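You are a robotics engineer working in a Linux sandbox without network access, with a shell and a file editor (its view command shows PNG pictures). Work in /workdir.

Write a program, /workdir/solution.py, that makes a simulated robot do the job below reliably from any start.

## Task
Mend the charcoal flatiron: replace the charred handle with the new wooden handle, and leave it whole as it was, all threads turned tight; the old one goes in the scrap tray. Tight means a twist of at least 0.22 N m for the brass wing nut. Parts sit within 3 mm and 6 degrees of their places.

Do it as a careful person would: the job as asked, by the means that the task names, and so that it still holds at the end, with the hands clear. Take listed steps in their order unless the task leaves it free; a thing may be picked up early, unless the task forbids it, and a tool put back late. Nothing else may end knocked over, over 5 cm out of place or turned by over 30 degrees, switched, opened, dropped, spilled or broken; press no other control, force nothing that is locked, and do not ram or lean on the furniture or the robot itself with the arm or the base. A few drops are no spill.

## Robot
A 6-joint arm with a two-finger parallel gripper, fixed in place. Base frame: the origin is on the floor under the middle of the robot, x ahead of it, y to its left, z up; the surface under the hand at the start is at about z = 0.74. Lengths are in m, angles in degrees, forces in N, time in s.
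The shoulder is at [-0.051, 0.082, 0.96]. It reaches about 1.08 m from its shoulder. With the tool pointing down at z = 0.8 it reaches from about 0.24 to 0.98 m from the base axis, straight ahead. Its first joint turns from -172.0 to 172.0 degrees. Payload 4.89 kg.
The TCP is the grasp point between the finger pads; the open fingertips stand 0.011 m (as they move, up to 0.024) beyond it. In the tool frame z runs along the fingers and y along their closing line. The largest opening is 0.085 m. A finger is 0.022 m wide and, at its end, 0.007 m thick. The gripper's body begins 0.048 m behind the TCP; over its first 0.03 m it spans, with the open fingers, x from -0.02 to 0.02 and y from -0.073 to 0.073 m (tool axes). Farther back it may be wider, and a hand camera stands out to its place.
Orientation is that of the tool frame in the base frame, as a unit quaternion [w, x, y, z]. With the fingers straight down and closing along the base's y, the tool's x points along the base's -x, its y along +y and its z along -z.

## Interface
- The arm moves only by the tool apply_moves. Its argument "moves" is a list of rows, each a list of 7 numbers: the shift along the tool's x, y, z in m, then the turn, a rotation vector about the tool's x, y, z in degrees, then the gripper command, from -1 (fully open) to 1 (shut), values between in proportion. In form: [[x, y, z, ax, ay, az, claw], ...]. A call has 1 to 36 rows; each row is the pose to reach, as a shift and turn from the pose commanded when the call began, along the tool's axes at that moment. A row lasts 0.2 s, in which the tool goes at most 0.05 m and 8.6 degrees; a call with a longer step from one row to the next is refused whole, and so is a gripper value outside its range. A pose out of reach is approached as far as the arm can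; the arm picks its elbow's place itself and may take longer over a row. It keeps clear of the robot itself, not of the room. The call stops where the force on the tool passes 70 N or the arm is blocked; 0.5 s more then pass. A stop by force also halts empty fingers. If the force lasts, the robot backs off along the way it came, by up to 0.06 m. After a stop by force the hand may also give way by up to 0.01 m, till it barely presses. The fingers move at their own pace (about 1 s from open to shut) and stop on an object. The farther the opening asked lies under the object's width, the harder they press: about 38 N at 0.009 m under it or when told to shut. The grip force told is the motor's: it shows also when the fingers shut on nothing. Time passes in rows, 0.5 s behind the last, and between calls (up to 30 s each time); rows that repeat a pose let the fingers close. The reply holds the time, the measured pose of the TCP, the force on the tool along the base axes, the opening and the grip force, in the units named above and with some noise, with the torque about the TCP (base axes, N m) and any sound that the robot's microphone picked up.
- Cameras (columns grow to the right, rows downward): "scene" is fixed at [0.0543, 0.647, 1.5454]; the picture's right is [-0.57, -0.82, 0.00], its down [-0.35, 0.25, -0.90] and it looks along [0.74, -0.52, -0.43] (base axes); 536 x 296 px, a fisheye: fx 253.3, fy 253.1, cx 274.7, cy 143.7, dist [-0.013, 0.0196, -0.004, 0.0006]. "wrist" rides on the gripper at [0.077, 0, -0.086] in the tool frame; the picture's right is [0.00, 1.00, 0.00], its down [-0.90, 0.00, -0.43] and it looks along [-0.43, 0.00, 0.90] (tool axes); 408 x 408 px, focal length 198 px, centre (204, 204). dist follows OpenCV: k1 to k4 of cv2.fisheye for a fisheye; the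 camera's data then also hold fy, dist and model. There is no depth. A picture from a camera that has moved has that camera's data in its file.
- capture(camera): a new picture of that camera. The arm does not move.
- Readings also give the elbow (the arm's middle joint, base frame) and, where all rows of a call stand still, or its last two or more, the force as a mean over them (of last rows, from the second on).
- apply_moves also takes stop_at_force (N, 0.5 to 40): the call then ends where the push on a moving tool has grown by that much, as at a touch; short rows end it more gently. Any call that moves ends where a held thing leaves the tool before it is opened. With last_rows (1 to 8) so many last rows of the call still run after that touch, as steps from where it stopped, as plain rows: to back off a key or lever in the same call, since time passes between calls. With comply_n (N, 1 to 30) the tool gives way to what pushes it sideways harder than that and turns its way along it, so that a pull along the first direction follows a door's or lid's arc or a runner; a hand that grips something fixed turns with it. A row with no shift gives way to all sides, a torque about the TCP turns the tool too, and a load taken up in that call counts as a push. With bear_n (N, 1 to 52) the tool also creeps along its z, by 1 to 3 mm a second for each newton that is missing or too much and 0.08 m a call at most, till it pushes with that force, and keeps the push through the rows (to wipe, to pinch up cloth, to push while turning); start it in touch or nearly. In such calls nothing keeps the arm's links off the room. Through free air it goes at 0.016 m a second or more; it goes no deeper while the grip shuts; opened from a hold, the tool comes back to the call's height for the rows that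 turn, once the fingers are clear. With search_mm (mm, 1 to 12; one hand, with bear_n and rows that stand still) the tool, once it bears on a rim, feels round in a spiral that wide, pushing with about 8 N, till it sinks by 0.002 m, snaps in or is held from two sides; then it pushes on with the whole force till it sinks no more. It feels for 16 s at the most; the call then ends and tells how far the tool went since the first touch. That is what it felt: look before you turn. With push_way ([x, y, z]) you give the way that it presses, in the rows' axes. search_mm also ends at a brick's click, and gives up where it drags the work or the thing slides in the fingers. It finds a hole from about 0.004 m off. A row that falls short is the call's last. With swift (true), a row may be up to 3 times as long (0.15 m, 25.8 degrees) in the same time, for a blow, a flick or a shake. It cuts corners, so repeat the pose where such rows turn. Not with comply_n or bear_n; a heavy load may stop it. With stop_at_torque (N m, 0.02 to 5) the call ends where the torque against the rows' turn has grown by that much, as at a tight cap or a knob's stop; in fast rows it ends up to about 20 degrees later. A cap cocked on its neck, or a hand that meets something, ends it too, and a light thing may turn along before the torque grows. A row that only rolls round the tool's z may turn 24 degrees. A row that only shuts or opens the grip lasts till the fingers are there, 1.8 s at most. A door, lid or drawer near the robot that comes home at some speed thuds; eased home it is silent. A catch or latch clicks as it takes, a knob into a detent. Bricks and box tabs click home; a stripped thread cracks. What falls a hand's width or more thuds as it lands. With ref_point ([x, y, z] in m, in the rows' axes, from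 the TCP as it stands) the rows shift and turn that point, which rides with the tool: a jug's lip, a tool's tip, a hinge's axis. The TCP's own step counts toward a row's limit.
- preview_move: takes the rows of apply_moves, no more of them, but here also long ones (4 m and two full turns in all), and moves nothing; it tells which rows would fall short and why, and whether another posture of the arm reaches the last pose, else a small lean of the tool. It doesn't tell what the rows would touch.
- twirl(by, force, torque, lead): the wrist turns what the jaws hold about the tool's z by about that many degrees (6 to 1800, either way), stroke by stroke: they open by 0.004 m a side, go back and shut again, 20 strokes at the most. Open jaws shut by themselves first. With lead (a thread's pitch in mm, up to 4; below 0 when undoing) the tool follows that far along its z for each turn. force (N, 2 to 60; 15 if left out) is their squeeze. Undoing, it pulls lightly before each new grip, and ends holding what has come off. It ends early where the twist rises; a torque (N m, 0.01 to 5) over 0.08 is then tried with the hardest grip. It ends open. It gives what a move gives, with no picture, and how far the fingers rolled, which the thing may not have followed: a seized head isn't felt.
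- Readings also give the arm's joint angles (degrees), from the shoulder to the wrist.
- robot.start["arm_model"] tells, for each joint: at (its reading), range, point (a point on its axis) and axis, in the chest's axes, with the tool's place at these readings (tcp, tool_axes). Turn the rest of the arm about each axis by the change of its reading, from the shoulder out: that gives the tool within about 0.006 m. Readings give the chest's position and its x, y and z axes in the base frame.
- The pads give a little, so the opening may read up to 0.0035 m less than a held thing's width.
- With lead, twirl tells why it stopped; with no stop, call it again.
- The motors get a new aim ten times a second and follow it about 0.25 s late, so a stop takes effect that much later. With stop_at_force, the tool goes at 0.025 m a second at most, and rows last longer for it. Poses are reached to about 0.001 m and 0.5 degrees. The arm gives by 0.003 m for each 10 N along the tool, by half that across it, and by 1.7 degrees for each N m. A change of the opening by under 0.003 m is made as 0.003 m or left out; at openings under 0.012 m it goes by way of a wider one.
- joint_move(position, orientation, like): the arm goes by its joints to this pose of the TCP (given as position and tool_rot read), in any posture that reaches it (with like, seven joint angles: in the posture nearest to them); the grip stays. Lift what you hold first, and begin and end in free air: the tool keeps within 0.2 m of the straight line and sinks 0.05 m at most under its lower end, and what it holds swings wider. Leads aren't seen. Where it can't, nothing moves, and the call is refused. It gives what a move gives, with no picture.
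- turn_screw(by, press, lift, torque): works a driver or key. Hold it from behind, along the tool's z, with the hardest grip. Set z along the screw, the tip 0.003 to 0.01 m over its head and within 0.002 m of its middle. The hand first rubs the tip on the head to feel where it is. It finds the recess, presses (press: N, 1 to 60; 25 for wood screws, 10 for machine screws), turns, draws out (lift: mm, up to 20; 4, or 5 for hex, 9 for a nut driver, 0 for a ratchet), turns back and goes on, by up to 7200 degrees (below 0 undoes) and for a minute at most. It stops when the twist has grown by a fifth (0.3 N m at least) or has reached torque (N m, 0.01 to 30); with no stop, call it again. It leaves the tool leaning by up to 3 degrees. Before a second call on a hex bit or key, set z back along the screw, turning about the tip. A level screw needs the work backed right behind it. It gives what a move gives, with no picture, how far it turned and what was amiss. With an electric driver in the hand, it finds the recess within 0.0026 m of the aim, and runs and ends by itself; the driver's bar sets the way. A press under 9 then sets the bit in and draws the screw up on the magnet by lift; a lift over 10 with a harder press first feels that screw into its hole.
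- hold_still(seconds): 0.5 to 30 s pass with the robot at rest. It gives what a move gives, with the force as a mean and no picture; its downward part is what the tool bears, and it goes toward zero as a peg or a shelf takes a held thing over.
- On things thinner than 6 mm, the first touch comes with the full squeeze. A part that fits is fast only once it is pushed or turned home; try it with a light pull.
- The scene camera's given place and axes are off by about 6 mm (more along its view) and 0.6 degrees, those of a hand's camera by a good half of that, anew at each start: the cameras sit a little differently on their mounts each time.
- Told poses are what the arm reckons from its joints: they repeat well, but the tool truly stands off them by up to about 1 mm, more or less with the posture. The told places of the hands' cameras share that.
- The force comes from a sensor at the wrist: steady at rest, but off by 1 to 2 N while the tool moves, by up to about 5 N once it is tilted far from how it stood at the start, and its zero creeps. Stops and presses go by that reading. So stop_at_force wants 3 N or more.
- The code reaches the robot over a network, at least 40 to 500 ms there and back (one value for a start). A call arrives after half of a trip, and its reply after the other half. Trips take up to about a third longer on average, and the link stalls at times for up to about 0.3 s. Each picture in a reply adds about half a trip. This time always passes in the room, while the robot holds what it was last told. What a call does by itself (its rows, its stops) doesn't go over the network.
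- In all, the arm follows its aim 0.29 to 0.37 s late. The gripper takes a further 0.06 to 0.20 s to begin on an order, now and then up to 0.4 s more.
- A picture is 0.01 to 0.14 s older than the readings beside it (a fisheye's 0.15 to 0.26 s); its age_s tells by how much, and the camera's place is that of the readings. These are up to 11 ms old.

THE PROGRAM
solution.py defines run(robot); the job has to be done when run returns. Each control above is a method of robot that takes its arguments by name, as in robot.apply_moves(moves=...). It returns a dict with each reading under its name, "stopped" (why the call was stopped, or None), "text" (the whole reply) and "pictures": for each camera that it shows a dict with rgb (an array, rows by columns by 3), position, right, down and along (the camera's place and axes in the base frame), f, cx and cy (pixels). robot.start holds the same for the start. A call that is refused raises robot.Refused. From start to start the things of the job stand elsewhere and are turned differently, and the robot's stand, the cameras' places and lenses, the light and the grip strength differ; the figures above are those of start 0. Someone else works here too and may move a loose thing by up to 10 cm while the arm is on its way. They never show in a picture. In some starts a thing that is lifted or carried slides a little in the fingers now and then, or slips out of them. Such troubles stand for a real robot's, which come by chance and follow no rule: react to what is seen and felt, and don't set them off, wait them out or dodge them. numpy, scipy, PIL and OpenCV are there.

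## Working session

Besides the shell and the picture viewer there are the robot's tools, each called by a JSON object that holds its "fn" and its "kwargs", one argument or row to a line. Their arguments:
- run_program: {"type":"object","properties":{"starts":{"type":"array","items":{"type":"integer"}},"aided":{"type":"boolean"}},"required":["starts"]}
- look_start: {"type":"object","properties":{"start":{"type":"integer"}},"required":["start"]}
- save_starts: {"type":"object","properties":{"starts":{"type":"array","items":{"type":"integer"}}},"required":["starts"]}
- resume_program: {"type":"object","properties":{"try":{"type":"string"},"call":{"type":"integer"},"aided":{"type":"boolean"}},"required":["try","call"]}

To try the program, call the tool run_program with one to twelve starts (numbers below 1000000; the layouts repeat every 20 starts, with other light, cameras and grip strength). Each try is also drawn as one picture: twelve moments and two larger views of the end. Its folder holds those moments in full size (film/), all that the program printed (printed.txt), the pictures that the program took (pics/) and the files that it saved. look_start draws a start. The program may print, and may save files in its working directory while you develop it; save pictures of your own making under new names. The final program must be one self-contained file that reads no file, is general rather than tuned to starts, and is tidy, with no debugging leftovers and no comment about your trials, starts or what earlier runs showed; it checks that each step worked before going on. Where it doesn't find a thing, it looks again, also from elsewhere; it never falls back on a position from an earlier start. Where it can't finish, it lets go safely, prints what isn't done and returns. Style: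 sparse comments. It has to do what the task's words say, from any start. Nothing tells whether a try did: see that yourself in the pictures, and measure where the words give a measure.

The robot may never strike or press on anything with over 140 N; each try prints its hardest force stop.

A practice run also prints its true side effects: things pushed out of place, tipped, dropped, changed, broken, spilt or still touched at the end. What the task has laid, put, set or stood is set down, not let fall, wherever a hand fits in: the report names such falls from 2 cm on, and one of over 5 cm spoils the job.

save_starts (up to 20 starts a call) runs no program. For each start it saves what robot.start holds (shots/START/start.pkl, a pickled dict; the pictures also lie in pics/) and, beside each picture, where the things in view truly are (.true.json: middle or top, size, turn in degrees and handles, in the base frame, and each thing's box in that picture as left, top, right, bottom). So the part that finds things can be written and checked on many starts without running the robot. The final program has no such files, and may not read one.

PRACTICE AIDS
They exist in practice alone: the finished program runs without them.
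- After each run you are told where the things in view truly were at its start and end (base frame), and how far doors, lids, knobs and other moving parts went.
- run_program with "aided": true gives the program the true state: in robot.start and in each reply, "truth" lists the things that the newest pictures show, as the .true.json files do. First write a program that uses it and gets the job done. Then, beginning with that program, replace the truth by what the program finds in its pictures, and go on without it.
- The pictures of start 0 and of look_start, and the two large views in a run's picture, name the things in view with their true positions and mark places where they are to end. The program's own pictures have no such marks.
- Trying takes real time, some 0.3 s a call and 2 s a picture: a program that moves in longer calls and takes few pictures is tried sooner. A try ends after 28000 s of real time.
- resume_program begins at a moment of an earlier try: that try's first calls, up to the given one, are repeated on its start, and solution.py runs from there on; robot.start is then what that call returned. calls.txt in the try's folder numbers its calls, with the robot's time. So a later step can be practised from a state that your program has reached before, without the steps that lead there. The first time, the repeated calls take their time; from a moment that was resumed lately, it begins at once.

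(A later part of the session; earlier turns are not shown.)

View /workdir/my/m.png

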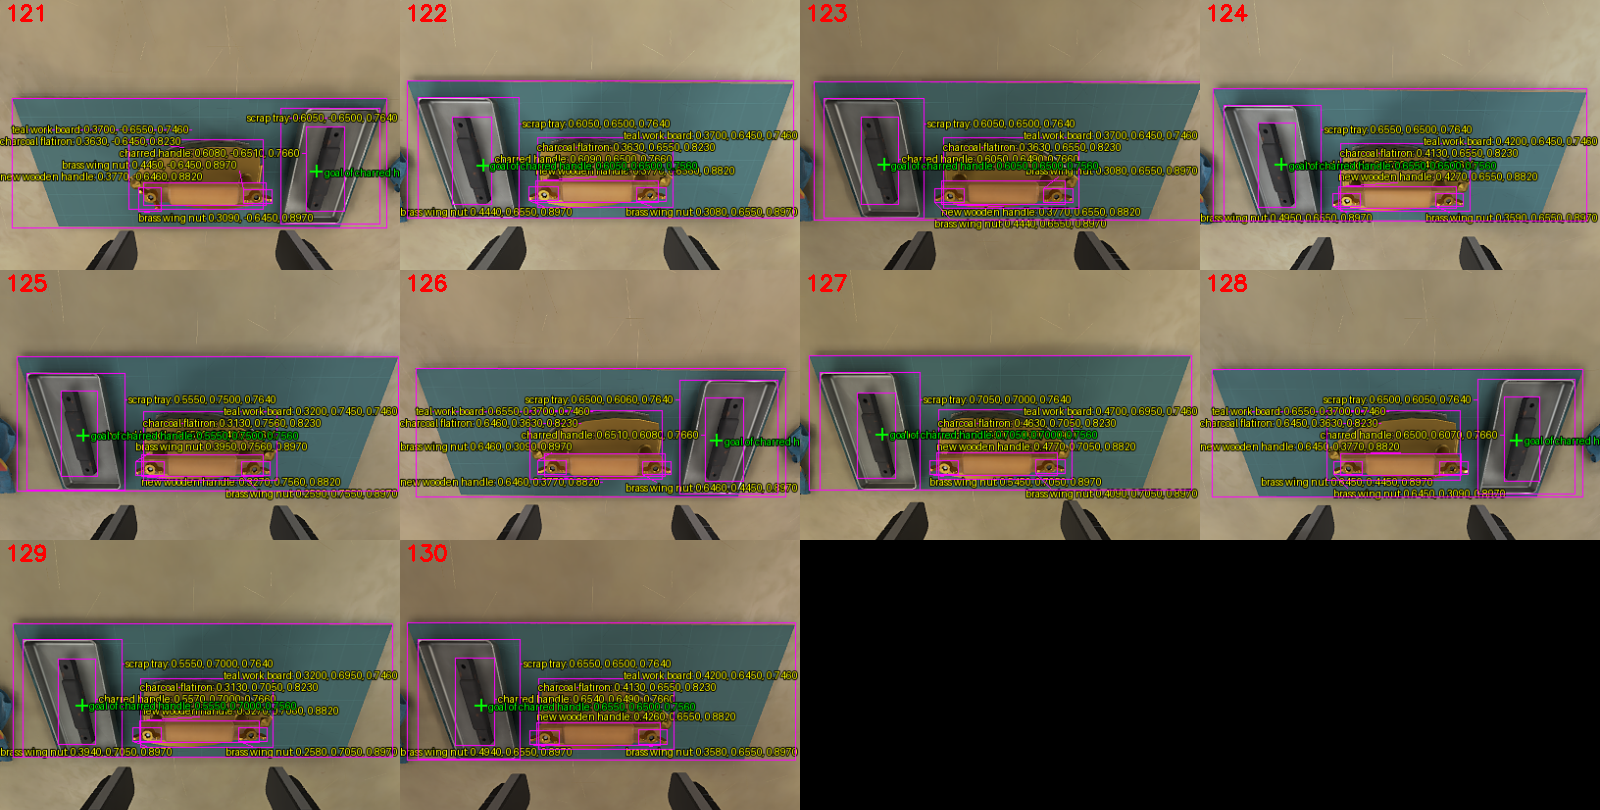

